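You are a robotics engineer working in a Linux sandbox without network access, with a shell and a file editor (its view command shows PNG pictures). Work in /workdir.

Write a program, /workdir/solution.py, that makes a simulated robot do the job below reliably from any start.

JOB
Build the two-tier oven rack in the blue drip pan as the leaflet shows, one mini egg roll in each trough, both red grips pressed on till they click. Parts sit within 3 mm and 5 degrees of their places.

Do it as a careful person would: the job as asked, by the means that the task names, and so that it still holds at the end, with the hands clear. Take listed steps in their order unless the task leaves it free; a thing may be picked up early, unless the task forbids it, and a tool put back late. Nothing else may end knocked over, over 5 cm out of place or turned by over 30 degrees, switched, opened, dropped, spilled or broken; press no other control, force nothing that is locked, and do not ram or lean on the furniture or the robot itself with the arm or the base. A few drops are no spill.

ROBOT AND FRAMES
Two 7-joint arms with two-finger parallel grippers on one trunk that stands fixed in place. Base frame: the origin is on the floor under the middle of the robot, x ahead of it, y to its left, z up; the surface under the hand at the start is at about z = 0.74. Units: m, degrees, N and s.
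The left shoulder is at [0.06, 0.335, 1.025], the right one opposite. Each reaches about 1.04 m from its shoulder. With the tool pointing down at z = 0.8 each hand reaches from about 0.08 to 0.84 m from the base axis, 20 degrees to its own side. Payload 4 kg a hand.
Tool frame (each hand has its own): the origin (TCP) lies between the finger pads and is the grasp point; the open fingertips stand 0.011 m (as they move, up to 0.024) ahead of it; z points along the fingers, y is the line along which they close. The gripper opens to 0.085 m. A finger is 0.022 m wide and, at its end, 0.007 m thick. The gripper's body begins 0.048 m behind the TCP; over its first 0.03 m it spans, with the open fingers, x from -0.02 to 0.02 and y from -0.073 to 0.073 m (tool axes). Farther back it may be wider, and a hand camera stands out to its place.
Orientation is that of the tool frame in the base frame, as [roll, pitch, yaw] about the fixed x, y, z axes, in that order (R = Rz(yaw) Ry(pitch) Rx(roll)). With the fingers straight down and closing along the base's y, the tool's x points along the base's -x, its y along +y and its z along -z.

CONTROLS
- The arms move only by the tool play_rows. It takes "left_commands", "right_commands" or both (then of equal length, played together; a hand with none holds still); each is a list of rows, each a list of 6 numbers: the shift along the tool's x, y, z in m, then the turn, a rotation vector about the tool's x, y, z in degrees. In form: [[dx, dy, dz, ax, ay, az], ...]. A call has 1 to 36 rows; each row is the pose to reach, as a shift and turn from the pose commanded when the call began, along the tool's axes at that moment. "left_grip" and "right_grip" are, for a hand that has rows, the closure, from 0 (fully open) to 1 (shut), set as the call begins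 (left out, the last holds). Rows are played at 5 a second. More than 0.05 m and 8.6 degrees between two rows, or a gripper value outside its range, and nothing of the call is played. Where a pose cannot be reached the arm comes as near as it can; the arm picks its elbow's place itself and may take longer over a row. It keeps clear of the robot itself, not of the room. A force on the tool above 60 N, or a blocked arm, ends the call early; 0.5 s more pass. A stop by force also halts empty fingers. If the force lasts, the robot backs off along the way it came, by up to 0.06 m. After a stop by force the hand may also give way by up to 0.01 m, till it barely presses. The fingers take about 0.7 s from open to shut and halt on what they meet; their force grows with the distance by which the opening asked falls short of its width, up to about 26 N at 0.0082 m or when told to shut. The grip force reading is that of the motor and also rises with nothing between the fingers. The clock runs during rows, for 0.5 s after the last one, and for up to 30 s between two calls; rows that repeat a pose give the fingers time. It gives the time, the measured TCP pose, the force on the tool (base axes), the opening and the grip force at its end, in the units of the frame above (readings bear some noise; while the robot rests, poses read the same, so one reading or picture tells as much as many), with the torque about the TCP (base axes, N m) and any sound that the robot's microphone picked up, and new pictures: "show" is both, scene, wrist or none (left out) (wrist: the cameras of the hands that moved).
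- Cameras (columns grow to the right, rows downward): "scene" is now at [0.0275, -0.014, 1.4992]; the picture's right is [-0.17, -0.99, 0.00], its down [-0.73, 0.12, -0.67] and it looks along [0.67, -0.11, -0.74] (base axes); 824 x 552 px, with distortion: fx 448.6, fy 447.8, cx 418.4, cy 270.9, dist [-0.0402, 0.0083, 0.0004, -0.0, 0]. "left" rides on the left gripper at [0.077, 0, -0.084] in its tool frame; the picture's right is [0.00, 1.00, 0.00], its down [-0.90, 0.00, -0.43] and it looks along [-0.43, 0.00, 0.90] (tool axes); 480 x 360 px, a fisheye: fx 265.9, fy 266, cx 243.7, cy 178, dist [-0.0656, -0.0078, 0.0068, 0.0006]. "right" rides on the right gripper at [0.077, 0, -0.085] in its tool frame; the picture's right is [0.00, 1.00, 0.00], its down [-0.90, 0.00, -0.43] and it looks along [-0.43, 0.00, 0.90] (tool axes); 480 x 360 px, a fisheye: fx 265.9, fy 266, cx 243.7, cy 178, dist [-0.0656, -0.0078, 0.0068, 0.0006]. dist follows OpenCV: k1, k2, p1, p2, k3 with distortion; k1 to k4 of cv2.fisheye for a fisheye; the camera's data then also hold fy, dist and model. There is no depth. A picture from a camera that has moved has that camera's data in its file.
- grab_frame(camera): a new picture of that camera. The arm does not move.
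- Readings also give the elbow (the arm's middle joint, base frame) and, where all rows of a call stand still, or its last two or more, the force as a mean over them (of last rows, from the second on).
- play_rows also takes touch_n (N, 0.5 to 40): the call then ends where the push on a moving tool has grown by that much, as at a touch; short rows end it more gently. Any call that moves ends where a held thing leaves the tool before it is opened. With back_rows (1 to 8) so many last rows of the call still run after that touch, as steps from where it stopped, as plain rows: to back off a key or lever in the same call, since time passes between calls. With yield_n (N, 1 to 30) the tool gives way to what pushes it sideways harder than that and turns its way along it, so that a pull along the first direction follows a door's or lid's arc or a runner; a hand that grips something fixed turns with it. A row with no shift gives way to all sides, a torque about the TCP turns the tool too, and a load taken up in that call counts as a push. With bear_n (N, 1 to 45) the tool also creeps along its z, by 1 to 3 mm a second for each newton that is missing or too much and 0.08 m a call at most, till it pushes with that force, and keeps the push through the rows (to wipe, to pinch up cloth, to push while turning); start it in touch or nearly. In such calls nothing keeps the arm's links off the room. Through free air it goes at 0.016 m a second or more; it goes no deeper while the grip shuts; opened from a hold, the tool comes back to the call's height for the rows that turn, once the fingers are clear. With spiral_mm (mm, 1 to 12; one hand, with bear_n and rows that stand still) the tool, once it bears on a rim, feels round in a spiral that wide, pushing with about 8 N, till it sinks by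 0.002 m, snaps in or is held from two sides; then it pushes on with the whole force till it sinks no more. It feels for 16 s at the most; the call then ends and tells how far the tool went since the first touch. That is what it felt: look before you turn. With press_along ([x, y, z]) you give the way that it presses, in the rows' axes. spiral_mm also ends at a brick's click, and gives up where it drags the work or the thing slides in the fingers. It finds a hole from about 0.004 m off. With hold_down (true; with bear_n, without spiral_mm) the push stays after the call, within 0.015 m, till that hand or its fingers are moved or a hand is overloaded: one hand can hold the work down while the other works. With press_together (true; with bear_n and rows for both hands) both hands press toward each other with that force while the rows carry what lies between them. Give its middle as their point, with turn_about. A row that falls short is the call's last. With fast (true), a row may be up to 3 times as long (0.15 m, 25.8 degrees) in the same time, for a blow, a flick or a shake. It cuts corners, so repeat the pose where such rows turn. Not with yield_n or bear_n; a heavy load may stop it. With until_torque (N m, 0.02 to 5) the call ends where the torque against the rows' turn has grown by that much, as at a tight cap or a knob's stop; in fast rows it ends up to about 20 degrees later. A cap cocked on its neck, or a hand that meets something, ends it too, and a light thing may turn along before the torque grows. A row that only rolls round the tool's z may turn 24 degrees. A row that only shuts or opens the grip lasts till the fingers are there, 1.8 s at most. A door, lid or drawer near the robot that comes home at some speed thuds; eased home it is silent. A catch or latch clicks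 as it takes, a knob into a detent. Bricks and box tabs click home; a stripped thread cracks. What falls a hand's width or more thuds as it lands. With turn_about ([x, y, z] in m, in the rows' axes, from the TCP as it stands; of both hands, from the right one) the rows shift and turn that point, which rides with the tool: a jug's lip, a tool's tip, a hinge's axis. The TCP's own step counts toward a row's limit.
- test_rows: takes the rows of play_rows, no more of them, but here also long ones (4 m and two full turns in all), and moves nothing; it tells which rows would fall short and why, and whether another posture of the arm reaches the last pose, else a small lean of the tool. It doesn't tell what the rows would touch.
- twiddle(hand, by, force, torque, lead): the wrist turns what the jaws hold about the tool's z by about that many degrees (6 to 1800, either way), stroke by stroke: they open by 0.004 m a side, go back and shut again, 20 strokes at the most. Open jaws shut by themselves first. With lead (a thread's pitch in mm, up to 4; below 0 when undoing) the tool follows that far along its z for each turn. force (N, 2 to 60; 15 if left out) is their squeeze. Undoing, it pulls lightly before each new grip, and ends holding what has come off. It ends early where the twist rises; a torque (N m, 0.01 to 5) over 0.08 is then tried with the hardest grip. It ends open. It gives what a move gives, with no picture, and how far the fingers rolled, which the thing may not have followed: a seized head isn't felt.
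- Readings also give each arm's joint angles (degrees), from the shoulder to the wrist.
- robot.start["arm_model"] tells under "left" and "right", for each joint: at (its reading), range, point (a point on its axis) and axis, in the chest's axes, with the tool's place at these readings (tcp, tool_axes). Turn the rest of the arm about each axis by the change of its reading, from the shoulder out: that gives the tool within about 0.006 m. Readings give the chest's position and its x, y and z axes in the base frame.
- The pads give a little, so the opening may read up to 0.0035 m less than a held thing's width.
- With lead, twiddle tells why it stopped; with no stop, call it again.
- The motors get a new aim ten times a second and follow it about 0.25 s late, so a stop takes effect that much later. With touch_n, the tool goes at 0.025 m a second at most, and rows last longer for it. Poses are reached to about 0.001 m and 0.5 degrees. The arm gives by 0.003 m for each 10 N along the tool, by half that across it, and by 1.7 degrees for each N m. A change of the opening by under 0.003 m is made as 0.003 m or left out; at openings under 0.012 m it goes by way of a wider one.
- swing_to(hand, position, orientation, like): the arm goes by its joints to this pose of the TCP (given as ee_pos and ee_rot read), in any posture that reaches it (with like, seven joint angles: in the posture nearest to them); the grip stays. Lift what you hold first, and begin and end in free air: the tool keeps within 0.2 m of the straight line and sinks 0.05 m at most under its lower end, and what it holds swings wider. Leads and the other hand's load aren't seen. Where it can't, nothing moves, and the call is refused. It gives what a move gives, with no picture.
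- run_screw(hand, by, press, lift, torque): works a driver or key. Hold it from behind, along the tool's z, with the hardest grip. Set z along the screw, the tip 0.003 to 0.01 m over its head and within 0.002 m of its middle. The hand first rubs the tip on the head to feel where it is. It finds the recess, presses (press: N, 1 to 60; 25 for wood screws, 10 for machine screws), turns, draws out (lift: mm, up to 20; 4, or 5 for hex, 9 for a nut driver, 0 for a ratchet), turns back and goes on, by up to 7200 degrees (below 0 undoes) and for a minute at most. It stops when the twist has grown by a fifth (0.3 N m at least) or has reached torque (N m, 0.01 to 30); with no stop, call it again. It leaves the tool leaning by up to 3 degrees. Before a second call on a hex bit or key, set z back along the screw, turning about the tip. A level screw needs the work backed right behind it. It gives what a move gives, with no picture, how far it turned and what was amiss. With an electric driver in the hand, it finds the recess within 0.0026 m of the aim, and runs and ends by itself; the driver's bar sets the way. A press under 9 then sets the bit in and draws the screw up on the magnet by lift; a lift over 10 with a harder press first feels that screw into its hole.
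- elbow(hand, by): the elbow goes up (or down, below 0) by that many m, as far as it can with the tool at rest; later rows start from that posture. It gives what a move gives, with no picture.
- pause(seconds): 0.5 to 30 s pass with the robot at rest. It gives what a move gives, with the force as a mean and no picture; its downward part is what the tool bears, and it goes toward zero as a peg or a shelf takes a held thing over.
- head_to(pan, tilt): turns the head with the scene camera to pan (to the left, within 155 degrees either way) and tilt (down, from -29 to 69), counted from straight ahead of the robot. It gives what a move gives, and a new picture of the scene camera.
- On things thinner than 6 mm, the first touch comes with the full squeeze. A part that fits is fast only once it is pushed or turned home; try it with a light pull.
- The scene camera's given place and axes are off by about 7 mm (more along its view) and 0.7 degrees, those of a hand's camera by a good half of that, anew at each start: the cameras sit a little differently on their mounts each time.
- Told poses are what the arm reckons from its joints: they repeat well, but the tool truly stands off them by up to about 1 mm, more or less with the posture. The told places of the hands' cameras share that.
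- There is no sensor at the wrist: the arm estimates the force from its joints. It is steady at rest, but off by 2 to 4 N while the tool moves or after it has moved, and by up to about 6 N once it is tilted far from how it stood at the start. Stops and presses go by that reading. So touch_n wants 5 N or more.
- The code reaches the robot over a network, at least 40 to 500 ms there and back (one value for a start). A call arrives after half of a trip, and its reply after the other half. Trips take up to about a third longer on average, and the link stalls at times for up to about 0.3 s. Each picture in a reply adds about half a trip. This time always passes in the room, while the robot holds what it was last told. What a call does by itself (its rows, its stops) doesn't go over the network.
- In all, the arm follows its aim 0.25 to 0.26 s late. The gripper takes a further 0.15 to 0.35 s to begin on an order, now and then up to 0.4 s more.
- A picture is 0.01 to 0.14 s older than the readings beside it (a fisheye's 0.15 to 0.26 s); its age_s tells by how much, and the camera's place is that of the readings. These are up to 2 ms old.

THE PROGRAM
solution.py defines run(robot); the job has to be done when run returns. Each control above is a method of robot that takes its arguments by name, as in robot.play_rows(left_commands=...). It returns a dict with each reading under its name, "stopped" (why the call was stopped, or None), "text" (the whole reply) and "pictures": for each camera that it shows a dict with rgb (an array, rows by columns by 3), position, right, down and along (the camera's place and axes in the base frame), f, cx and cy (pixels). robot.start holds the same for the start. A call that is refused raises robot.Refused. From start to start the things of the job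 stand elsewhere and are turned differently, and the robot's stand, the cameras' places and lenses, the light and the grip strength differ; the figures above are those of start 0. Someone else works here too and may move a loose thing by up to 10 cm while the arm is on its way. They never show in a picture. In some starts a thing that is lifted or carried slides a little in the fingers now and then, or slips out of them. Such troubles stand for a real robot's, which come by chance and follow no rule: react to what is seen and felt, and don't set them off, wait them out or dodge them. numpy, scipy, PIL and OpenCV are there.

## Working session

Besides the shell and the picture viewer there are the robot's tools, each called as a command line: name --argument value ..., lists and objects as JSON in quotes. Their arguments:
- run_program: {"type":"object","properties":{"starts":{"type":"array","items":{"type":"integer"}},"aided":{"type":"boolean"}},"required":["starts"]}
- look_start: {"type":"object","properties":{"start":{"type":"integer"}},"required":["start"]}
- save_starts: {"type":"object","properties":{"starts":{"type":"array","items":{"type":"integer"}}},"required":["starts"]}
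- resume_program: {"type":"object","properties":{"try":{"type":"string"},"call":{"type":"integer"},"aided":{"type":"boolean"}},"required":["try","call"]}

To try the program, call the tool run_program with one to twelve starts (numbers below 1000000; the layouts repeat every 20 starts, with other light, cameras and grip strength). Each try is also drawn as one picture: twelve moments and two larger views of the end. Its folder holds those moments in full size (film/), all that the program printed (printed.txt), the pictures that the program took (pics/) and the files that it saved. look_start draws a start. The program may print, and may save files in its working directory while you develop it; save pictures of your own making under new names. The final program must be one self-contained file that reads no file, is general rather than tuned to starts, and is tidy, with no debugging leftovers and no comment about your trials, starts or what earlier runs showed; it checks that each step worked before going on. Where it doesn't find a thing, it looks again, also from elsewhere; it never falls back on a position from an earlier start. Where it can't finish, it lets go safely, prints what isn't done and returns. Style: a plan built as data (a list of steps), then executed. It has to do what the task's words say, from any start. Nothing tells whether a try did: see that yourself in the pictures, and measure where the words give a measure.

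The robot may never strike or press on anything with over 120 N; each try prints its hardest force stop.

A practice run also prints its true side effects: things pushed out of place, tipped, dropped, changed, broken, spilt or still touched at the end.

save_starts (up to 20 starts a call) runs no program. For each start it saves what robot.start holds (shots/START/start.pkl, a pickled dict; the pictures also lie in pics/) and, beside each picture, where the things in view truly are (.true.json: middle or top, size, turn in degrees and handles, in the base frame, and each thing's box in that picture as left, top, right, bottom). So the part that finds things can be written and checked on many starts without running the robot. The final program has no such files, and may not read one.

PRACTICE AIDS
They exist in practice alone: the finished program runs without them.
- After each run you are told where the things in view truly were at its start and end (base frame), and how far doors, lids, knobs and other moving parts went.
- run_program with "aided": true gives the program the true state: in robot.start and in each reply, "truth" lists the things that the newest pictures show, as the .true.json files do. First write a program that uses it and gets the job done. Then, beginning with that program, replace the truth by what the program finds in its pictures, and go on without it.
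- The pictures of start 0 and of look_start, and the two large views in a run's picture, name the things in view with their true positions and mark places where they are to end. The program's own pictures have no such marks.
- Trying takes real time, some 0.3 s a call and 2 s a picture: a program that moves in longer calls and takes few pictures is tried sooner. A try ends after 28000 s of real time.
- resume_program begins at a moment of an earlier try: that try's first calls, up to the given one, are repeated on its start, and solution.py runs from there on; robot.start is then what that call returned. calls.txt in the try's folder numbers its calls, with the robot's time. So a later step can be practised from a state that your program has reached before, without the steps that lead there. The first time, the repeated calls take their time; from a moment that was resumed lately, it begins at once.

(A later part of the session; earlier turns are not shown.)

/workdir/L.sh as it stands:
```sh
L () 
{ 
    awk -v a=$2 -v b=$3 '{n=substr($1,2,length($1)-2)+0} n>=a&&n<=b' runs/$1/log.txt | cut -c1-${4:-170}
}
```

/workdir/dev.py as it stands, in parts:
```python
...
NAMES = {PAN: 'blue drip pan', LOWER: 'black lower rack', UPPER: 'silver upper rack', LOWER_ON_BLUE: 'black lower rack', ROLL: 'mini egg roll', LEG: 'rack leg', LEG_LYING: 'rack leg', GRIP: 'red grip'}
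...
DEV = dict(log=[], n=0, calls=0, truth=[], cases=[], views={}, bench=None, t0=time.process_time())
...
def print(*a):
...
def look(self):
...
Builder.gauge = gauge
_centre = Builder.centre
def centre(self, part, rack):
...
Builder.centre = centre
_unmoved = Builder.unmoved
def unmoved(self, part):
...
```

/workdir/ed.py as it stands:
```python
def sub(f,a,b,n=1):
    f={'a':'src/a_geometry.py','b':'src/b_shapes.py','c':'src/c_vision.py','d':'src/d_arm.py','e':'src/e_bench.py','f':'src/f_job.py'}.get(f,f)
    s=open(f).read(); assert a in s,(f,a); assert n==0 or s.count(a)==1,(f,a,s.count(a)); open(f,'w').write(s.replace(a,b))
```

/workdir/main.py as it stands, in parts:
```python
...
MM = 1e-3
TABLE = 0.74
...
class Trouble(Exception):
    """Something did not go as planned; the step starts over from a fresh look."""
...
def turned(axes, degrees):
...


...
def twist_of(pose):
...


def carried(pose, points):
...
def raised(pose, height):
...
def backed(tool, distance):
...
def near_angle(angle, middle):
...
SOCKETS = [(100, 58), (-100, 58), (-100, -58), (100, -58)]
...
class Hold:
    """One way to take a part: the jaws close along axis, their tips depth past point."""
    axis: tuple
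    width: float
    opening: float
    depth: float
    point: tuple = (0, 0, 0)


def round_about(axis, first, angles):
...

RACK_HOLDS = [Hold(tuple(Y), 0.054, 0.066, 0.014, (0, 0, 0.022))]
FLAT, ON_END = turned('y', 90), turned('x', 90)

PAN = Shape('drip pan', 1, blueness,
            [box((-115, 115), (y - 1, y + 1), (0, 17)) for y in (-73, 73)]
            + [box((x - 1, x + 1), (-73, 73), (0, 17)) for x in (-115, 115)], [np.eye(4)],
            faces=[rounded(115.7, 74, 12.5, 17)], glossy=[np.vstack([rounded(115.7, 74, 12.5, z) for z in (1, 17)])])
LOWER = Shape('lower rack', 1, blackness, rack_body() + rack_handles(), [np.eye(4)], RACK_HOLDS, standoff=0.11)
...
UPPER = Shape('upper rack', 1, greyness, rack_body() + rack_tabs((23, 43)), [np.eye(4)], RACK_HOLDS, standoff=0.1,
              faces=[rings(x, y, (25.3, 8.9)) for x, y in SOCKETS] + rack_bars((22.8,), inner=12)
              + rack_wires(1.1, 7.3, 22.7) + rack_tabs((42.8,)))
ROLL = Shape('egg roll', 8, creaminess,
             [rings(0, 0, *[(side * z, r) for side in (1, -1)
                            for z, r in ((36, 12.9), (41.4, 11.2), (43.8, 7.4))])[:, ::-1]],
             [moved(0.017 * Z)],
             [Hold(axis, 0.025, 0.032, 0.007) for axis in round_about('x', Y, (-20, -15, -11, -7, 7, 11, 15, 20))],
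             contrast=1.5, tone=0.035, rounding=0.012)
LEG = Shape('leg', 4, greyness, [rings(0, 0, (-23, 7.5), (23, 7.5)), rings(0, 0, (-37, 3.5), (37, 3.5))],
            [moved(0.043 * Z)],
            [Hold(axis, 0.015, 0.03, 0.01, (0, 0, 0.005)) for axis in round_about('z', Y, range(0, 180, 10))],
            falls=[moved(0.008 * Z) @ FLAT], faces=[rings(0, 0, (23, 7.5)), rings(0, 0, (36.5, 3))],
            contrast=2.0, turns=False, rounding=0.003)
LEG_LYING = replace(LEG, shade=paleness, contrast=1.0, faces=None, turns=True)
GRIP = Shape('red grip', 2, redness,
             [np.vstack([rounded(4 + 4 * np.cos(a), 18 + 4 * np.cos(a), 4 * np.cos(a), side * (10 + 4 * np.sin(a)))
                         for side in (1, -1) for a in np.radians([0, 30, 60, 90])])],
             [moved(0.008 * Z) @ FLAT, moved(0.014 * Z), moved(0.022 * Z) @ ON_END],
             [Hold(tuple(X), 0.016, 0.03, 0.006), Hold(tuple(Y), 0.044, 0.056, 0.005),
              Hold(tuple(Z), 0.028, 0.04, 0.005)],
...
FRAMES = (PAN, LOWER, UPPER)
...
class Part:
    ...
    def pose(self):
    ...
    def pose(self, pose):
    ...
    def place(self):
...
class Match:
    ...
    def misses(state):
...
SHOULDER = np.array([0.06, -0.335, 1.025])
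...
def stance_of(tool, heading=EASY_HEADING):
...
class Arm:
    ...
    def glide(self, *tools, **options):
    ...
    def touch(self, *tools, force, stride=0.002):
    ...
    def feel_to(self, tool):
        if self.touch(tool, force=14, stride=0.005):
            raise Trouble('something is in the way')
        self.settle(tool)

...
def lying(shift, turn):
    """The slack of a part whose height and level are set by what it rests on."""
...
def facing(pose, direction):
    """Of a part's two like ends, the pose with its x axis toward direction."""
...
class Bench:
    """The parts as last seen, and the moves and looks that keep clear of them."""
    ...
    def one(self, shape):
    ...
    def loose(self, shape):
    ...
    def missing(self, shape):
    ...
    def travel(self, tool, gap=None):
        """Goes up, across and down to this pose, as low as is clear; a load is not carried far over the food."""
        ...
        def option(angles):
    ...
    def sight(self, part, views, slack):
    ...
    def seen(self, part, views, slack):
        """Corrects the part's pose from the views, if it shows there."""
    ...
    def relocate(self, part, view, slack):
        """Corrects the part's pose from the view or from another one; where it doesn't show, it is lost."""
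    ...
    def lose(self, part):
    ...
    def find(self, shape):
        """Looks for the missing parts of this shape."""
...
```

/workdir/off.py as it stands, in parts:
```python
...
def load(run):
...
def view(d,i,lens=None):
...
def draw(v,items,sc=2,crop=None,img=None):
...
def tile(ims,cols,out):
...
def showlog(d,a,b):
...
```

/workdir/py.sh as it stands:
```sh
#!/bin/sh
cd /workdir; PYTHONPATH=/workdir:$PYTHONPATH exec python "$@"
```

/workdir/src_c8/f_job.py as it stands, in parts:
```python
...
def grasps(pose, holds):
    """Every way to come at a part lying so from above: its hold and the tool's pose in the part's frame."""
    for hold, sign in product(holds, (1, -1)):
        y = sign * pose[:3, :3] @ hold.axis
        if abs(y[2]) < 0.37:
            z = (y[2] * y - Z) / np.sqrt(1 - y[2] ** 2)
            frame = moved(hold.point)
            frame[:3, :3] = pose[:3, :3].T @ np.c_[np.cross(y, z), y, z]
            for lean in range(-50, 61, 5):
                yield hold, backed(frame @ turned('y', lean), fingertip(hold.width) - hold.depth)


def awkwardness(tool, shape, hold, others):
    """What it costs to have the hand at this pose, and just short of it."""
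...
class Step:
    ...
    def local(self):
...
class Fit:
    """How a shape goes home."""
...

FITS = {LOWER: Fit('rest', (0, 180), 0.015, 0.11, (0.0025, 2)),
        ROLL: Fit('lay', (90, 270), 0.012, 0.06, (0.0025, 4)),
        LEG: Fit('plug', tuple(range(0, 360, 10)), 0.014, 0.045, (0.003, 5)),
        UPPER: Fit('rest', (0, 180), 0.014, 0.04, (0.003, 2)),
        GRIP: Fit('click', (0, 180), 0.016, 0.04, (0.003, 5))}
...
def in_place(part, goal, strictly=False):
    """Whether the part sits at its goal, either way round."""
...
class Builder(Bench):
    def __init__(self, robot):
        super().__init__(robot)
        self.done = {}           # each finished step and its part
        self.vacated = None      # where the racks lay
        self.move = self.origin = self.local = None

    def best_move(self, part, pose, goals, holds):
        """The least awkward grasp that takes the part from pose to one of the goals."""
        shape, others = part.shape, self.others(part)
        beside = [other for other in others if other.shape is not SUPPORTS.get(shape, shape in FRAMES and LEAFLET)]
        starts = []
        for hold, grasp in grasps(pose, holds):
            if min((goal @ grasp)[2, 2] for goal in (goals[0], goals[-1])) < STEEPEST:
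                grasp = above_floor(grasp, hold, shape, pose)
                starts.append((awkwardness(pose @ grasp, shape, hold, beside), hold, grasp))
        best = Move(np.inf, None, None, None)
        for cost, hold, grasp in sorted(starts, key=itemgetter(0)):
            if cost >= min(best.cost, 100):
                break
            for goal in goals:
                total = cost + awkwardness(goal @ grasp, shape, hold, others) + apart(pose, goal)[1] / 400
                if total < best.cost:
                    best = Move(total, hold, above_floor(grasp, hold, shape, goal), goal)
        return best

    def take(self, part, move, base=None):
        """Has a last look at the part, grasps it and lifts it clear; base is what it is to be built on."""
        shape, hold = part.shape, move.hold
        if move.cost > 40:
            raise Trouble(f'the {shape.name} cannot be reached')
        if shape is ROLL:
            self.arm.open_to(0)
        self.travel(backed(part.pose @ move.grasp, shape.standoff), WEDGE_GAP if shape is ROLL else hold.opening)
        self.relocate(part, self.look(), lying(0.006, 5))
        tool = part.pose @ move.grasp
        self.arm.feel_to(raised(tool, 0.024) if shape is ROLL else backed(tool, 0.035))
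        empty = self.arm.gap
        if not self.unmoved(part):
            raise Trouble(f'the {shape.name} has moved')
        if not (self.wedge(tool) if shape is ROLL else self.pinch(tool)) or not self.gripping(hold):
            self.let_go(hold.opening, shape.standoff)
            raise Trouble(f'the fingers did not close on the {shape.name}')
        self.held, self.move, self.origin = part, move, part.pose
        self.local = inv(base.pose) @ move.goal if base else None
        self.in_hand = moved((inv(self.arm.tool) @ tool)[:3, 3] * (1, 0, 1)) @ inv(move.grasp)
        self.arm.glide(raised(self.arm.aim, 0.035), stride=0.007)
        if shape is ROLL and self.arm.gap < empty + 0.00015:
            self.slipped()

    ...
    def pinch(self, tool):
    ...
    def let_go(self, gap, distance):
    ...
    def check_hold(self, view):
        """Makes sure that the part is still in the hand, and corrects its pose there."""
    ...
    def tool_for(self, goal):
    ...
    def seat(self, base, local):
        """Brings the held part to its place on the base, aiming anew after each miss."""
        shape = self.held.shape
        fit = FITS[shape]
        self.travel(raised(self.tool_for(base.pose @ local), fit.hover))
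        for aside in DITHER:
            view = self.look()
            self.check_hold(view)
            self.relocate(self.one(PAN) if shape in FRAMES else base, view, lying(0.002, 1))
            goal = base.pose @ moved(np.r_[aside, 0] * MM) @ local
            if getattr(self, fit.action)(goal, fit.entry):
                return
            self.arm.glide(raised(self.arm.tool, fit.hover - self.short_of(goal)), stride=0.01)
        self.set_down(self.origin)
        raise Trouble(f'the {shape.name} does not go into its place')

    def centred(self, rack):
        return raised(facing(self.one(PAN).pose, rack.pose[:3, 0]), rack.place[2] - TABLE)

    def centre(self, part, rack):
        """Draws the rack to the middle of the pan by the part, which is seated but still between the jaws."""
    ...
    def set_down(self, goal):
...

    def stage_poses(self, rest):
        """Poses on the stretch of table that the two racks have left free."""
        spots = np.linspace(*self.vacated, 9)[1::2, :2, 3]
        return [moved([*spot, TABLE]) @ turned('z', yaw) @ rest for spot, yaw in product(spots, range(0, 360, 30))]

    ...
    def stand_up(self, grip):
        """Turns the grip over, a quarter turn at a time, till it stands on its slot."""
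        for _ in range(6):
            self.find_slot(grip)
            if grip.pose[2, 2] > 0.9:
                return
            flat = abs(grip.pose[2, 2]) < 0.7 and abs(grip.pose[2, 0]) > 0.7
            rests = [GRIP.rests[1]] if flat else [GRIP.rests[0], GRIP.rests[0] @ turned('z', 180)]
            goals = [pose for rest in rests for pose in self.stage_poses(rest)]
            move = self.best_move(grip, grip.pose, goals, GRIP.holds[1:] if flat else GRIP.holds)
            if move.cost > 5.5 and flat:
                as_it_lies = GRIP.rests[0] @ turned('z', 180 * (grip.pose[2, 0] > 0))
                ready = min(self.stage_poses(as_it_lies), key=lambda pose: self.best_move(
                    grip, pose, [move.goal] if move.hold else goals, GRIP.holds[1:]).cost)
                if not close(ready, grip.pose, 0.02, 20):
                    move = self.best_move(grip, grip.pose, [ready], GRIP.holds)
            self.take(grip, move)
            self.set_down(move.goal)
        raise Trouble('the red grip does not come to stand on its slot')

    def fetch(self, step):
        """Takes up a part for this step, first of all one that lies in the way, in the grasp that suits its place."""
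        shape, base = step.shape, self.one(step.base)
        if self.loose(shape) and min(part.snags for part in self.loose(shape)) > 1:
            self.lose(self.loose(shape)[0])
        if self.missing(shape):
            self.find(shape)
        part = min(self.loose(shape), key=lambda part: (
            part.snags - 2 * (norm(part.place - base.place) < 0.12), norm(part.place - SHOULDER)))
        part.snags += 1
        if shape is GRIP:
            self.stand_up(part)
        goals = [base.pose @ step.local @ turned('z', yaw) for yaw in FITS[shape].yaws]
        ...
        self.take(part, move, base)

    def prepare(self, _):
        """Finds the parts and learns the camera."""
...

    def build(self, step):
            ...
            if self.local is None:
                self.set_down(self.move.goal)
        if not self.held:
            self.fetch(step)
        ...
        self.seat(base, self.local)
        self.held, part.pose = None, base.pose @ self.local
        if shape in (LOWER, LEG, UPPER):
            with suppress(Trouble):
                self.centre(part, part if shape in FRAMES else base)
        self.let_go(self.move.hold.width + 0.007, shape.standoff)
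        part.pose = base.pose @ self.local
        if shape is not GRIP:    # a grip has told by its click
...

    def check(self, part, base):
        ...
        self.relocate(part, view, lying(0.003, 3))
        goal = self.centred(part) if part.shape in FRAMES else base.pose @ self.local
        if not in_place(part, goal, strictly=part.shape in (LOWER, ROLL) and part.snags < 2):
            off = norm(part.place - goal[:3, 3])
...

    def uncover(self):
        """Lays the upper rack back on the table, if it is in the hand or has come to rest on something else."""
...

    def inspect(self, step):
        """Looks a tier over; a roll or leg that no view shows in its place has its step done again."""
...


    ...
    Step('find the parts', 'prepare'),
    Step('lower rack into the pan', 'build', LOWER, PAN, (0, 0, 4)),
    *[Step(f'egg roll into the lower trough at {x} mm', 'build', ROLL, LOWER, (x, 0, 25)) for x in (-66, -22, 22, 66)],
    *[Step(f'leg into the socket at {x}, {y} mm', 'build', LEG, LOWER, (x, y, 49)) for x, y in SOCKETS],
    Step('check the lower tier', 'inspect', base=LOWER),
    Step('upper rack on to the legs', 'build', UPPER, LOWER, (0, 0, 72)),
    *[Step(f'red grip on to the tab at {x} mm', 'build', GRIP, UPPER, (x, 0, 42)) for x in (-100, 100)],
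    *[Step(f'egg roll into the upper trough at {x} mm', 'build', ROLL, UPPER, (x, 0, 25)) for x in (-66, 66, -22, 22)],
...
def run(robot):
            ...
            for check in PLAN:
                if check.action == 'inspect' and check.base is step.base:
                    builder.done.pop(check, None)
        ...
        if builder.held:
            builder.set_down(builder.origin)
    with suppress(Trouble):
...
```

```bash
cd /workdir; grep -n "centred\|sits\|INJ\|slipped\|done" runs/043_start43/log.txt | cut -c1-170 | head -50
```

```text
10:[43] done: find the parts
17:[55] INJECT drop lower rack 0.56 [ 458.51 -327.11  854.27] from base [ -81.8  -134.67  114.27]
21:[56] lower rack into the pan: the lower rack has slipped out of the hand
40:[91]    centred lower rack calls 7 lift 2.5 true [0. 0.] 0.0 F [0.5, -1.1, -0.3] [-1.1, -1.4, -2.9]
43:[94] done: lower rack into the pan
61:[108] done: egg roll into the lower trough at -66 mm
91:[122] done: egg roll into the lower trough at -22 mm
121:[136] done: egg roll into the lower trough at 22 mm
151:[150] done: egg roll into the lower trough at 66 mm
163:[163]    centred leg calls 2 lift 0.0 true [0. 0.] 0.0 F [-1.7, -1.6, 4.3] [-0.7, -1.5, 0.3]
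167:[166] done: leg into the socket at 100, 58 mm
178:[179]    centred leg calls 2 lift 0.0 true [0. 0.] 0.0 F [-3.1, -1.6, 3.5] [-2.2, -2.0, -1.6]
182:[182] done: leg into the socket at -100, 58 mm
194:[195]    centred leg calls 2 lift 0.0 true [0. 0.] 0.0 F [-0.5, -2.4, 4.9] [0.5, -1.9, 1.5]
198:[198] done: leg into the socket at -100, -58 mm
210:[211]    centred leg calls 2 lift 1.8 true [0. 0.] 0.0 F [-1.3, -2.1, -0.5] [-0.2, -1.9, -2.4]
214:[214] done: leg into the socket at 100, -58 mm
232:[220] done: check the lower tier
239:[232] INJECT drop upper rack 0.65 [ 542.64 -293.55  856.62] from base [   2.01 -101.11  112.62]
243:[233] check the lower tier: the upper rack has slipped out of the hand
275:[267] done: check the lower tier
281:[279] INJECT drop upper rack 0.66 [ 539.62 -297.25  856.42] from base [   1.83 -105.05  112.42]
285:[280] check the lower tier: the upper rack has slipped out of the hand
310:[317] done: check the lower tier
326:[332]    centred upper rack calls 4 lift 2.5 true [ 1. -1.] 0.0 F [0.0, -2.3, 0.3] [-0.6, -0.1, -3.8]
329:[335] upper rack on to the legs: the upper rack sits 3.4 mm off its place, or askew
353:[352] done: check the lower tier
369:[367]    centred upper rack calls 4 lift 2.4 true [ 1. -1.] 0.0 F [0.1, -2.2, -0.1] [-1.2, -1.7, -3.8]
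372:[370] upper rack on to the legs: the upper rack sits 3.1 mm off its place, or askew
396:[387] done: check the lower tier
415:[421]    centred upper rack calls 6 lift 2.4 true [ 0. -1.] 0.0 F [-0.3, -1.9, 0.6] [1.2, -1.7, -4.0]
418:[424] upper rack on to the legs: the upper rack sits 3.1 mm off its place, or askew
442:[442] done: check the lower tier
462:[450] done: check the lower tier
479:[482]    centred upper rack calls 4 lift 1.8 true [ 1. -1.] 0.0 F [-0.1, -0.8, 1.2] [-0.3, 0.0, -2.6]
482:[485] upper rack on to the legs: the upper rack sits 3.2 mm off its place, or askew
506:[503] done: check the lower tier
522:[518]    centred upper rack calls 4 lift 2.8 true [ 0. -1.] 0.0 F [0.0, -0.5, -0.2] [0.1, 0.4, -3.4]
525:[521] upper rack on to the legs: the upper rack sits 3.1 mm off its place, or askew
549:[538] done: check the lower tier
550:[539] not done: upper rack on to the legs; red grip on to the tab at -100 mm; red grip on to the tab at 100 mm; egg roll into the upper trough at -66 mm; egg roll int
```

```bash
cd /workdir; source L.sh; L 043_start43 317 337 170; ./py.sh tmp/creep.py 043_start43 | head -30
```

```text
[317]    fit drip pan  1.00/1 moved 0.6 0.1 (0.4 -0.2 0.0|-0.1 t0)
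[317]    fit lower rack  0.92/1 moved 0.5 0.1 (-0.6 -0.0 0.0|-0.3 t0)
[317]    fit leg  0.92/1 moved 0.5 0.0 (0.2 0.1 0.0|0.0 t0)
[317] done: check the lower tier
[317] take upper rack cost 0.0 [  0.54  -0.48   0.77  -0.     0.   -90.07] -> [  0.54  -0.19   0.84  -0.     0.   -94.32]
[319]    fit upper rack  0.97/1 moved 0.7 0.3 (-0.8 0.1 0.0|0.3 t0)
[321]    fit upper rack  0.86/1 moved 0.2 0.1 (-0.7 -0.1 0.0|0.4 t0)
[321]    unmoved True
[324]    took gap 54.1 F 19.7 [-46.0, 54.9, -51.4, 90.5, 48.4, 59.1, 70.4]
[326]    load upper rack (0.1 -0.2 0.4|-0.1 t1) gap 54.1 F 19.4
[326]    fit upper rack held 0.72/1 moved 1.4 0.6 (-0.3 -0.3 1.8|-0.0 t1)
[326]    fit upper rack held 0.72/1 moved 6.0 0.3 (-0.3 -0.3 1.4|-0.1 t1)
[326]    fit upper rack held 0.47/1 moved 4.6 0.8 (0.1 1.3 -5.4|-0.3 t1)
[326]    fit drip pan  1.00/1 moved 0.8 0.0 (-0.4 0.1 0.0|-0.1 t0)
[328]    lowered short 1.3 [0.0, -2.3, 0.3] [-12.8, 49.1, -51.0, 91.2, 42.1, 60.5, 35.3]
[330]    fit drip pan  0.99/1 moved 0.7 0.0 (-0.2 -0.6 0.0|-0.1 t0)
[330]    fit upper rack  0.69/1 moved 0.5 0.2 (-0.9 0.4 0.5|-0.6 t0)
[332]    fit drip pan  0.98/1 moved 0.1 0.0 (-0.3 -0.5 0.0|-0.1 t0)
[332]    fit upper rack  0.69/1 moved 0.3 0.0 (-1.2 0.7 -0.5|-0.1 t0)
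[332]    centred upper rack calls 4 lift 2.5 true [ 1. -1.] 0.0 F [0.0, -2.3, 0.3] [-0.6, -0.1, -3.8]
[335]    fit drip pan  0.98/1 moved 0.9 0.1 (0.2 0.2 0.0|-0.1 t0)
[335]    fit upper rack  0.94/1 moved 1.2 0.1 (-0.4 0.4 0.0|-0.3 t0)
[335] upper rack on to the legs: the upper rack sits 3.4 mm off its place, or askew
[335] take upper rack cost 0.0 [  0.54  -0.19   0.84  -0.     0.   -94.26] -> [  0.54  -0.48   0.77  -0.     0.   -90.07]
[337]    fit upper rack  0.93/1 moved 0.3 0.0 (-0.6 0.2 0.0|-0.3 t0)
== 043_start43
86 off [1. 0.] yaw 0.0 pan [0.54, -0.193] -94.0 lower rack into the pan
90 off [0. 0.] yaw 0.0 pan [0.54, -0.193] -94.0 lower rack into the pan
94 off [1. 0.] yaw 0.0 pan [0.54, -0.193] -94.0 lower rack into the pan
163 off [0. 0.] yaw 0.0 pan [0.54, -0.193] -94.0 leg into the socket at 100, 58 mm
233 off [-1. -1.] yaw -1.0 pan [0.54, -0.193] -94.0 check the lower tier
258 off [-2.  1.] yaw 0.0 pan [0.54, -0.193] -94.0 check the lower tier
307 off [-2.  2.] yaw 0.0 pan [0.54, -0.193] -94.0 check the lower tier
```

```bash
cd /workdir; for s in 41 42; do grep -n "INJ\|slipped\|reached\|did not\|search upper\|take upper" runs/043_start$s/log.txt | cut -c1-190 | head -24; done
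```

```text
6:[43] search upper rack 1 missing 0 cpu 8
16:[55] INJECT drop lower rack 0.68 [ 594.09 -247.78  854.33] from base [-38.61 -69.88 114.33]
20:[56] lower rack into the pan: the lower rack has slipped out of the hand
250:[233] take upper rack cost 0.2 [   0.7    -0.5     0.77    0.      0.   -180.75] -> [  0.63  -0.18   0.84  -0.     0.   -99.05]
255:[246] INJECT drop upper rack 0.73 [ 647.54 -232.8   931.03] from base [ 15.49 -54.85 187.03]
260:[247] check the lower tier: the upper rack has slipped out of the hand
261:[255] search upper rack 1 missing 0 cpu 71
262:[264] check the lower tier: the upper rack cannot be reached
263:[264] check the lower tier: the upper rack cannot be reached
264:[264] check the lower tier: the upper rack cannot be reached
265:[264] check the lower tier: the upper rack cannot be reached
266:[264] check the lower tier: the upper rack cannot be reached
267:[264] check the lower tier: the upper rack cannot be reached
268:[264] check the lower tier: the upper rack cannot be reached
6:[46] search upper rack 1 missing 0 cpu 8
20:[55] lower rack into the pan: the lower rack has slipped out of the hand
245:[223] take upper rack cost 0.0 [   0.48   -0.52    0.77   -0.      0.   -105.6 ] -> [  0.47  -0.22   0.84  -0.     0.   -90.06]
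250:[235] INJECT drop upper rack 0.72 [ 469.31 -295.46  856.35] from base [  3.78 -73.69 112.35]
254:[236] check the lower tier: the upper rack has slipped out of the hand
255:[244] search upper rack 1 missing 0 cpu 67
256:[253] take upper rack cost 6.7 [  0.5   -0.28   0.79  -8.82  20.96 -92.07] -> [   0.48   -0.52    0.77   -9.95    2.78 -105.6 ]
260:[262] check the lower tier: the fingers did not close on the upper rack
261:[262] take upper rack cost 6.3 [  0.5   -0.28   0.79  -8.77  20.99 -92.2 ] -> [   0.48   -0.52    0.77   -9.95    2.78 -105.6 ]
265:[271] check the lower tier: the fingers did not close on the upper rack
266:[271] take upper rack cost 7.0 [  0.49  -0.28   0.79 -18.45  21.54 -91.82] -> [   0.48   -0.52    0.77  -19.58    5.47 -105.6 ]
270:[278] check the lower tier: the fingers did not close on the upper rack
271:[278] take upper rack cost 6.6 [  0.49  -0.28   0.79  -7.78  21.37 -94.88] -> [   0.48   -0.52    0.77   -9.95    2.78 -105.6 ]
275:[285] check the lower tier: the fingers did not close on the upper rack
276:[285] take upper rack cost 6.8 [  0.49  -0.28   0.79  -2.58  20.95 -96.09] -> [   0.48   -0.52    0.77   -5.14    1.43 -105.6 ]
280:[292] check the lower tier: the fingers did not close on the upper rack
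281:[292] take upper rack cost 8.3 [  0.49  -0.28   0.79  -2.41  20.97 -96.55] -> [   0.48   -0.52    0.77   -5.14    1.43 -105.6 ]
285:[299] check the lower tier: the fingers did not close on the upper rack
286:[299] take upper rack cost 8.4 [  0.49  -0.28   0.79  -2.42  20.97 -96.53] -> [   0.48   -0.52    0.77   -5.14    1.43 -105.6 ]
290:[306] check the lower tier: the fingers did not close on the upper rack
```

```bash
cd /workdir; ./py.sh - <<'E'
from off import *
d=load('043_start42'); showlog(d,254,263)
ids=[i for i in d['views'] if 244<=i<=262]; print(ids)
ims=[]
for i in ids[1:]:
    v=view(d,i); p=[q for q in v.rec['parts'] if q[0]=='upper rack'][0][1]
    ims.append(draw(v,[(UPPER,p,(0,255,0))],1)); 
print([t for t in v.truth if 'upper' in t['name']], stance_of(p@turned('y',180)))
d=load('043_start41'); ids=[i for i in d['views'] if 255<=i<=264]; print(ids)
for i in ids[1:]:
    v=view(d,i); p=[q for q in v.rec['parts'] if q[0]=='upper rack'][0][1]
    ims.append(draw(v,[(UPPER,p,(0,255,0))],1))
print([t for t in v.truth if 'upper' in t['name']], p)
tile(ims,3,'tmp/v.png')
E
```

```text
254 t565.7 29 {'right_grip': 0.225} [ 532.8 -264.4  883.5] [ -8.8  21.  -92.1] F [-0.3, 0.5, 0.8] gap 65.9 0.1 
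255 t566.5 1 {'show': 'wrist'} [ 532.8 -264.5  883.7] [ -8.8  20.9 -92.1] F [-0.3, 0.4, 0.8] gap 65.9 0.1 
256 t570.4 15 {'touch_n': 14} [ 508.9 -275.3  823.3] [ -8.8  21.  -92.1] F [0.8, -1.9, -0.7] gap 65.9 0.0 
257 t571.2 1 {'show': 'wrist'} [ 509.  -275.2  823.4] [ -8.8  20.9 -92.1] F [0.8, -1.9, -0.7] gap 65.9 0.1 
258 t573.7 9 {'touch_n': 8} [ 498.1 -280.3  792. ] [ -8.8  20.6 -92.3] F [2.3, 0.4, 0.4] gap 66.4 1.5 
259 t579.3 1 {'right_grip': 1.0} [ 498.9 -280.7  793.7] [ -9.   20.3 -92.7] F [2.6, 1.2, 4.4] gap 62.1 43.1 
260 t581.3 1 {'right_grip': 0.225} [ 498.7 -280.3  794. ] [ -9.1  20.1 -92.5] F [0.5, 1.6, -0.9] gap 65.6 0.1 
261 t582.7 4 {} [ 531.5 -264.5  884.5] [ -8.9  20.8 -91.8] F [0.5, 1.0, -1.0] gap 65.6 0.0 
262 t583.7 2 {} [ 533.5 -265.5  885.8] [ -9.1  20.  -92.5] F [-1.3, 1.5, -1.1] gap 65.6 0.0 
263 t585.6 6 {'right_grip': 0.225} [ 531.9 -265.8  882.2] [ -8.8  21.  -92.3] F [0.4, 0.1, -2.2] gap 65.6 0.1 
[244, 247, 249, 251, 253, 255, 257]
[{'name': 'silver upper rack', 'centre': [0.494, -0.281, 0.785], 'size': [0.218, 0.134, 0.044], 'yaw': 86.0, 'tilt': 20, 'foot_top_z': [0.74, 0.83]}] [  0.49  -0.28   0.76   1.78  20.46 -94.08]
[255, 258, 260, 262, 264]
[{'name': 'silver upper rack', 'centre': [0.664, -0.245, 0.788], 'size': [0.218, 0.134, 0.044], 'yaw': 59.0, 'tilt': 23, 'foot_top_z': [0.74, 0.836]}] [[-0.52  0.78  0.34  0.66]
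 [-0.86 -0.48 -0.19 -0.24]
 [ 0.01 -0.39  0.92  0.77]
 [ 0.    0.    0.    1.  ]]
```

View /workdir/tmp/v.png

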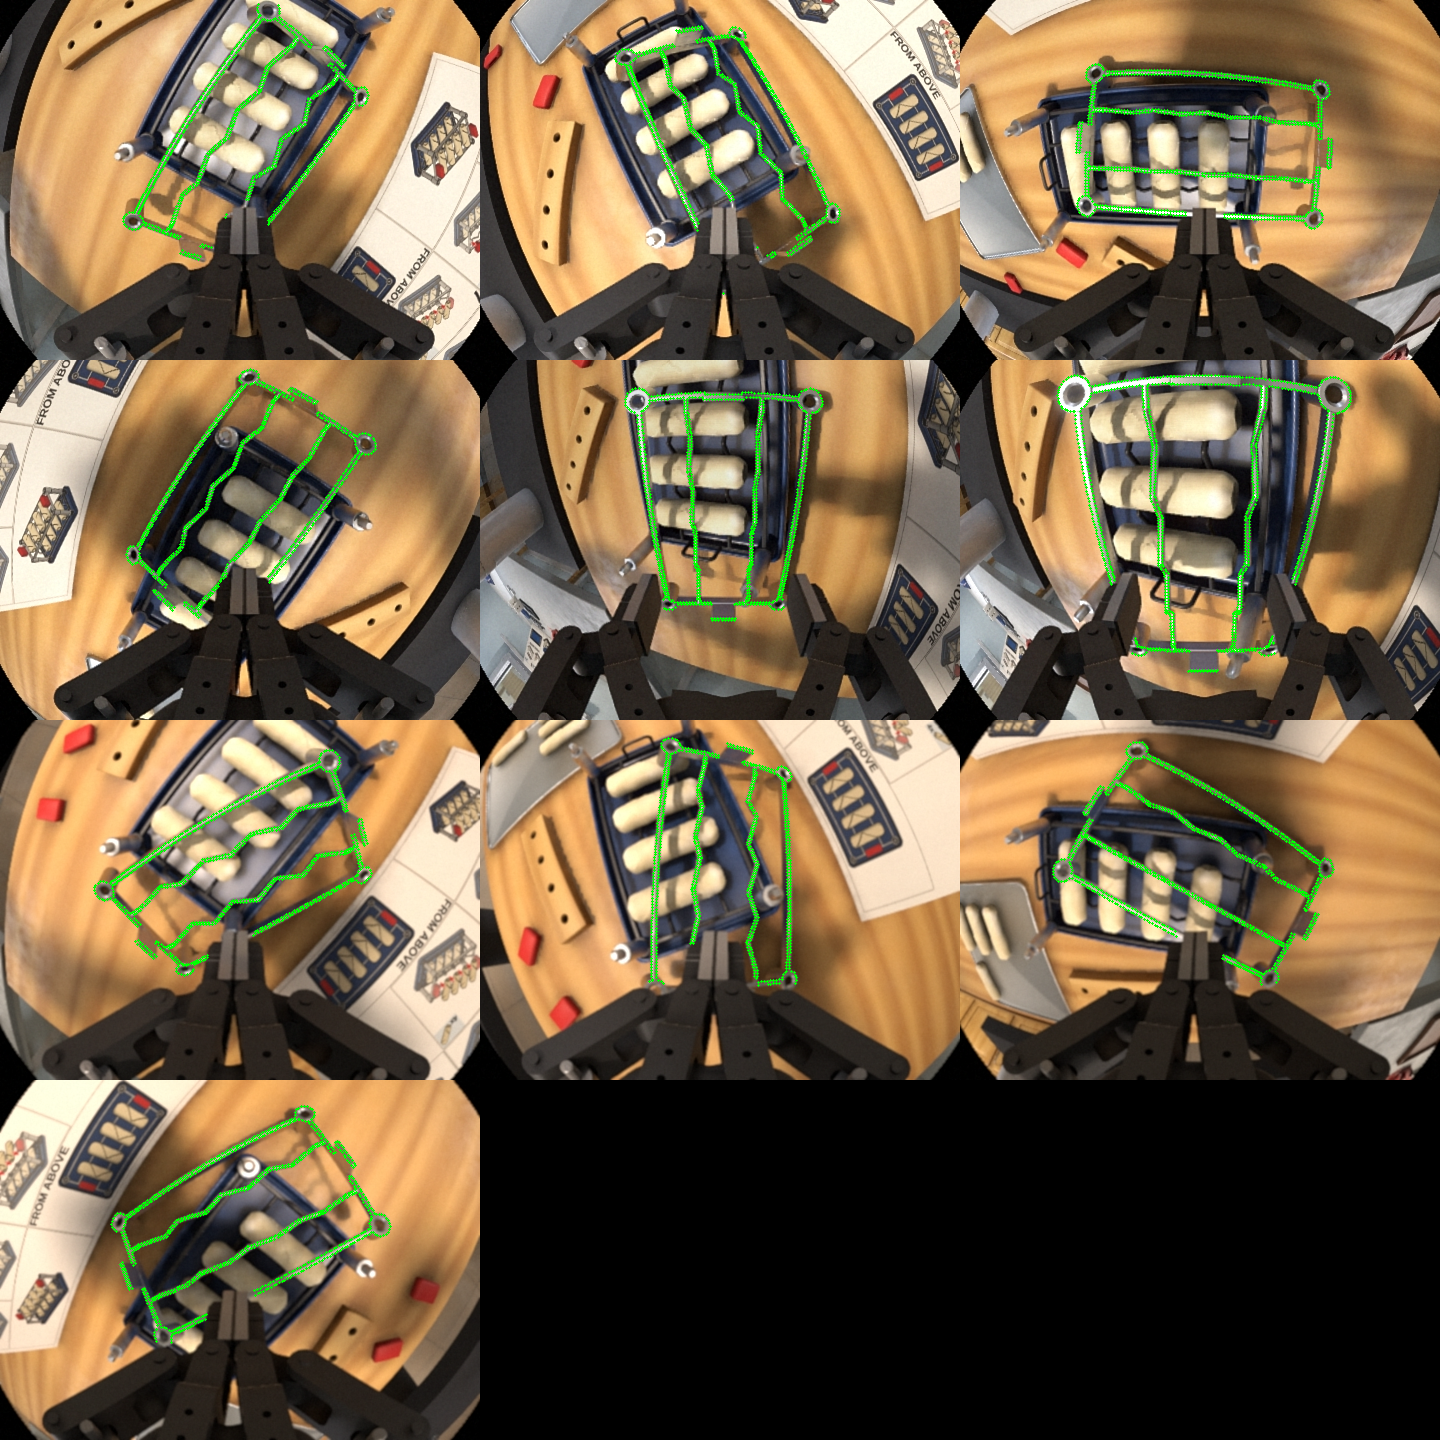

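```bash
cd /workdir; cat ed.py; cat inj.py; cat > tmp/e1.py <<'E'
from ed import sub
# holds
sub('b', '''    point: tuple = (0, 0, 0)
''', '''    point: tuple = (0, 0, 0)
    slant: float = 0.37      # how steeply the axis may rise
''')
sub('b', '''RACK_HOLDS = [Hold(tuple(Y), 0.054, 0.066, 0.014, (0, 0, 0.022))]
''', '''# A rack is built by both wires at its middle; one that has fallen may be taken by any two of its long members.
RACK_HOLDS = [Hold(tuple(Y), 0.054, 0.066, 0.014, (0, 0, 0.022))] + [
    Hold(tuple(Y), width, width + 0.012, 0.009, (x, y, 0.022), 0.7)
    for x, (y, width) in product((0, -0.044, 0.044), ((0, 0.054), (-0.0415, 0.0365), (0.0415, 0.0365)))]
HANDLE_HOLDS = [Hold(tuple(X), 0.0032, 0.016, 0.008, (x, 0, 0.042)) for x in (-0.1, 0.1)]
''')
sub('f', "if abs(y[2]) < 0.37:", "if abs(y[2]) < hold.slant:")
sub('f', "LOWER: Fit('rest', (0, 180), 0.015, 0.11, (0.0025, 2))", "LOWER: Fit('rest', (0, 180), 0.015, 0.11, (0.005, 3))")
sub('f', "0.014, 0.045, (0.003, 5))", "0.014, 0.045, (0.005, 5))")
sub('f', "UPPER: Fit('rest', (0, 180), 0.014, 0.04, (0.003, 2))", "UPPER: Fit('rest', (0, 180), 0.014, 0.04, (0.004, 2))")
sub('f', '''        self.move = self.origin = self.local = None
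''', '''        self.move = None         # how the part in the hand was taken
        self.local = None        # where it is to go on its base
        self.refuge = None       # where it may be set down instead
        self.misses = Counter()  # the holds that have failed since the last good one
''')
sub('f', "starts.append((awkwardness(pose @ grasp, shape, hold, beside), hold, grasp))",
         "starts.append((awkwardness(pose @ grasp, shape, hold, beside) + 3 * self.misses[hold], hold, grasp))")
sub('f', '''            raise Trouble(f'the {shape.name} cannot be reached')
        if shape is ROLL:
''', '''            raise Trouble(f'the {shape.name} cannot be reached')
        self.misses[hold] += 1
        if shape is ROLL:
''')
sub('f', '''        self.held, self.move, self.origin = part, move, part.pose
        self.local = inv(base.pose) @ move.goal if base else None
''', '''        self.misses.clear()
        self.held, self.move = part, move
        self.local, self.refuge = (inv(base.pose) @ move.goal, part.pose) if base else (None, move.goal)
''')
sub('f', '''        self.set_down(self.origin)
        raise Trouble(f'the {shape.name} does not go''', '''        self.set_down()
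        raise Trouble(f'the {shape.name} does not go''')
s = open('src/f_job.py').read()
a, b = s.index('    def centred(self, rack):'), s.index('    def stage_poses(')
s = s[:a] + '''    def set_down(self):
        part, goal = self.held, self.refuge
        self.travel(raised(self.tool_for(goal), 0.03))
        (self.lay if part.shape is ROLL else self.rest)(goal, 0.005)
        self.let_go(self.move.hold.opening, part.shape.standoff)
        part.pose = goal

    def lay_flat(self, rack):
        """Lays a rack that has come to rest on other things back on the table."""
        if rack.place[2] > TABLE + 0.007:
            spots = self.vacated if rack.shape is UPPER else self.vacated[:1]
            goals = [spot @ turned('z', yaw) for spot, yaw in product(spots, (0, 180))]
            self.take(rack, self.best_move(rack, rack.pose, goals, RACK_HOLDS))
            self.check_hold(self.look())
            self.set_down()

''' + s[b:]
a, b = s.index('    def fetch(self, step):'), s.index('    def prepare(')
s = s[:a] + '''    def choose(self, shape):
        """The part of this shape to take next: one that lies in the pan, or else the least tried and nearest."""
        def turn(part):
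            in_pan = (abs(carried(inv(self.one(PAN).pose), part.place)[:2]) < (0.12, 0.08)).all()
            return not in_pan, part.snags, norm(part.place - SHOULDER)

        for part in self.loose(shape):
            if part.snags > 1:
                self.lose(part)
        if self.missing(shape):
            self.find(shape)
        part = min(self.loose(shape), key=turn)
        part.snags += 1
        return part

    def fetch(self, step):
        """Takes up a part for this step in the grasp that suits its place."""
        shape, base = step.shape, self.one(step.base)
        part = self.choose(shape)
        if shape is GRIP:
            self.stand_up(part)
        if shape in FRAMES:
            self.lay_flat(part)
        goals = [base.pose @ step.local @ turned('z', yaw) for yaw in FITS[shape].yaws]
        poses = [part.pose, part.pose @ turned('x', 180)] if part.looks is LEG_LYING else [part.pose]
        holds = shape.holds if shape in (ROLL, LEG) else shape.holds[:1]
        moves = [self.best_move(part, pose, goals, holds) for pose in poses]
        part.pose, move = min(zip(poses, moves), key=lambda option: option[1].cost)
        self.take(part, move, base)

''' + s[b:]
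a, b = s.index('    def uncover(self):'), s.index('    def inspect(')
s = s[:a] + '''    def centre(self, _):
        """Measures how the lower rack sits in the pan, and draws it to the middle by a handle."""
        pan, rack = self.one(PAN), self.one(LOWER)
        sockets = np.c_[SOCKETS, np.zeros(4)] * MM
        for allowed in (0.0015, 0.0018, 0.0022, 0.003):
            views = self.look_round(pan.place, 0.24)
            for frame in (pan, rack):
                if not self.seen(frame, views, lying(0.003, 2)):
                    self.relocate(frame, views[-1], lying(0.003, 2))
            middle = raised(facing(np.eye(4), rack.local[:3, 0]), rack.local[2, 3])
            if norm(carried(rack.local, sockets) - carried(middle, sockets), axis=1).max() < allowed:
                return
            move = self.best_move(rack, rack.pose, [pan.pose @ middle], HANDLE_HOLDS)
            if move.cost > 40:
                break
            self.travel(backed(rack.pose @ move.grasp, 0.06), move.hold.opening)
            self.relocate(pan, self.look(), lying(0.002, 1))
            if self.pinch(rack.pose @ move.grasp):
                self.arm.glide(pan.pose @ middle @ move.grasp)
                rack.local = middle
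            self.let_go(move.hold.opening, 0.06)
        raise Trouble('the lower rack does not come to the middle of the pan')

    def uncover(self):
        """Makes sure that the upper rack lies on the table."""
        if self.held:
            self.check_hold(self.look())
            self.set_down()
        elif self.missing(UPPER) or self.one(UPPER).place[2] > TABLE + 0.007:
            self.lay_flat(self.choose(UPPER))

''' + s[b:]
open('src/f_job.py', 'w').write(s)
sub('f', '''            self.take(grip, move)
            self.set_down(move.goal)''', '''            self.take(grip, move)
            self.set_down()''')
sub('f', '''                self.set_down(self.move.goal)
''', '''                self.set_down()
''')
sub('f', '''        self.held, part.pose = None, base.pose @ self.local
        if shape in (LOWER, LEG, UPPER):
            with suppress(Trouble):
                self.centre(part, part if shape in FRAMES else base)
        self.let_go(self.move.hold.width + 0.007, shape.standoff)
''', '''        self.let_go(self.move.hold.width + 0.007, shape.standoff)
''')
sub('f', '''        goal = self.centred(part) if part.shape in FRAMES else base.pose @ self.local
        if not in_place(part, goal, strictly=part.shape in (LOWER, ROLL) and part.snags < 2):''',
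'''        goal = base.pose @ self.local
        if not in_place(part, goal, strictly=part.shape is ROLL and part.snags < 2):''')
sub('f', '''    Step('lower rack into the pan', 'build', LOWER, PAN, (0, 0, 4)),
''', '''    Step('lower rack into the pan', 'build', LOWER, PAN, (0, 0, 4)),
    Step('centre the lower rack', 'centre', base=PAN),
''')
sub('f', '''    Step('check the lower tier', 'inspect', base=LOWER),
''', '''    Step('check the lower tier', 'inspect', base=LOWER),
    Step('centre the lower tier', 'centre', base=LOWER),
''')
sub('f', "if check.action == 'inspect' and check.base is step.base:", "if check.action in ('inspect', 'centre') and check.base is step.base:")
sub('f', "builder.set_down(builder.origin)", "builder.set_down()")
sub('d', '''        if self.touch(tool, force=14, stride=0.005):
            raise''', '''        start = self.aim
        if self.touch(tool, force=14, stride=0.005):
            self.glide(start)
            raise''')
s = open('dev.py').read()
a, b = s.index('_centre = Builder.centre'), s.index('_unmoved = ')
s = s[:a] + '''_round = Bench.look_round
def look_round(self, point, distance):
    views = _round(self, point, distance); T = {t['name']: t for t in DEV['truth']}
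    if distance == 0.24 and T:
        import copy
        a, b = T[NAMES[LOWER]], T[NAMES[PAN]]; P = self.sight(self.one(PAN), views, lying(.003, 2)); R = self.sight(self.one(LOWER), views, lying(.003, 2))
        print('CENTRE true', (np.array(a['centre']) - b['centre'])[:2] * 1e3, near_angle(2 * (a['yaw'] - b['yaw']), 0) / 2, 'seen', (R.pose - P.pose)[:2, 3] * 1e3, '%.1f' % twist_of(inv(P.pose) @ facing(R.pose, P.pose[:3, 0]))[5], '%.2f %.2f' % (P.share, R.share))
    return views
Bench.look_round = look_round
''' + s[b:]
open('dev.py', 'w').write(s)
E
./py.sh tmp/e1.py && ./mk.sh dev && grep -n "origin" src/*.py inj.py dev.py
```

```text
def sub(f,a,b,n=1):
    f={'a':'src/a_geometry.py','b':'src/b_shapes.py','c':'src/c_vision.py','d':'src/d_arm.py','e':'src/e_bench.py','f':'src/f_job.py'}.get(f,f)
    s=open(f).read(); assert a in s,(f,a); assert n==0 or s.count(a)==1,(f,a,s.count(a)); open(f,'w').write(s.replace(a,b))


# ================================================================ FAULT INJECTION
import random
RNG = random.Random(int(SEED))
_seat = Builder.seat
COUNT = Counter()
def seat(self, base, local):
    shape = self.held.shape; COUNT[shape] += 1; arm = self.arm
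    kind = FAULTS.get((shape.name, COUNT[shape]))
    if kind == 'slide':
        tw = np.array([RNG.uniform(-6, 6) * MM, 0, RNG.uniform(-4, 4) * MM, 0, RNG.uniform(-10, 10), 0]); p = moved(.016 * Z)
        self.in_hand = p @ nudged(tw) @ inv(p) @ self.in_hand; print('INJECT slide', shape.name, tw * [1e3, 1e3, 1e3, 1, 1, 1])
    elif kind == 'pan':
        pan = self.one(PAN); d = RNG.uniform(.02, .08) * turned('z', RNG.uniform(0, 360))[:3, 0]; pan.pose = moved(d) @ pan.pose @ turned('z', RNG.uniform(-15, 15)); print('INJECT pan', shape.name, d * 1e3)
    elif isinstance(kind, int):
        self.in_hand = moved(kind * MM * arm.tool[2, :3]) @ self.in_hand; print('INJECT down', shape.name, kind)
    elif kind is not None:
        frac = RNG.uniform(*kind); _follow = Arm.follow
        def follow(arm, corners, stride=.04, **o):
            Arm.follow = _follow
            S = stances_between([arm.stance, *corners], stride); k = max(1, int(frac * len(S)))
            rows = [twist_of(inv(arm.aim) @ tool_at(s)) for s in S[:k]]
            for j in range(0, k, 12):
                arm.play([twist_of(inv(arm.aim) @ tool_at(s)) for s in S[j:min(j + 12, k)]])
            gap = arm.gap; kick = nudged([RNG.uniform(-.006, .006), 0, 0, RNG.uniform(-3, 3), RNG.uniform(-6, 6), RNG.uniform(-3, 3)])
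            arm.play([twist_of(kick)]); arm.open_to(gap + .012); arm.play(np.zeros((4, 6)))
            if shape is not ROLL and frac < .97: arm.open_to(0)
            print('INJECT drop', shape.name, '%.2f' % frac, (arm.tool @ self.in_hand)[:3, 3] * 1e3, 'from base', ((arm.tool @ self.in_hand)[:3, 3] - base.place) * 1e3)
            raise Trouble('injected drop')
        Arm.follow = follow
    return _seat(self, base, local)
Builder.seat = seat
```

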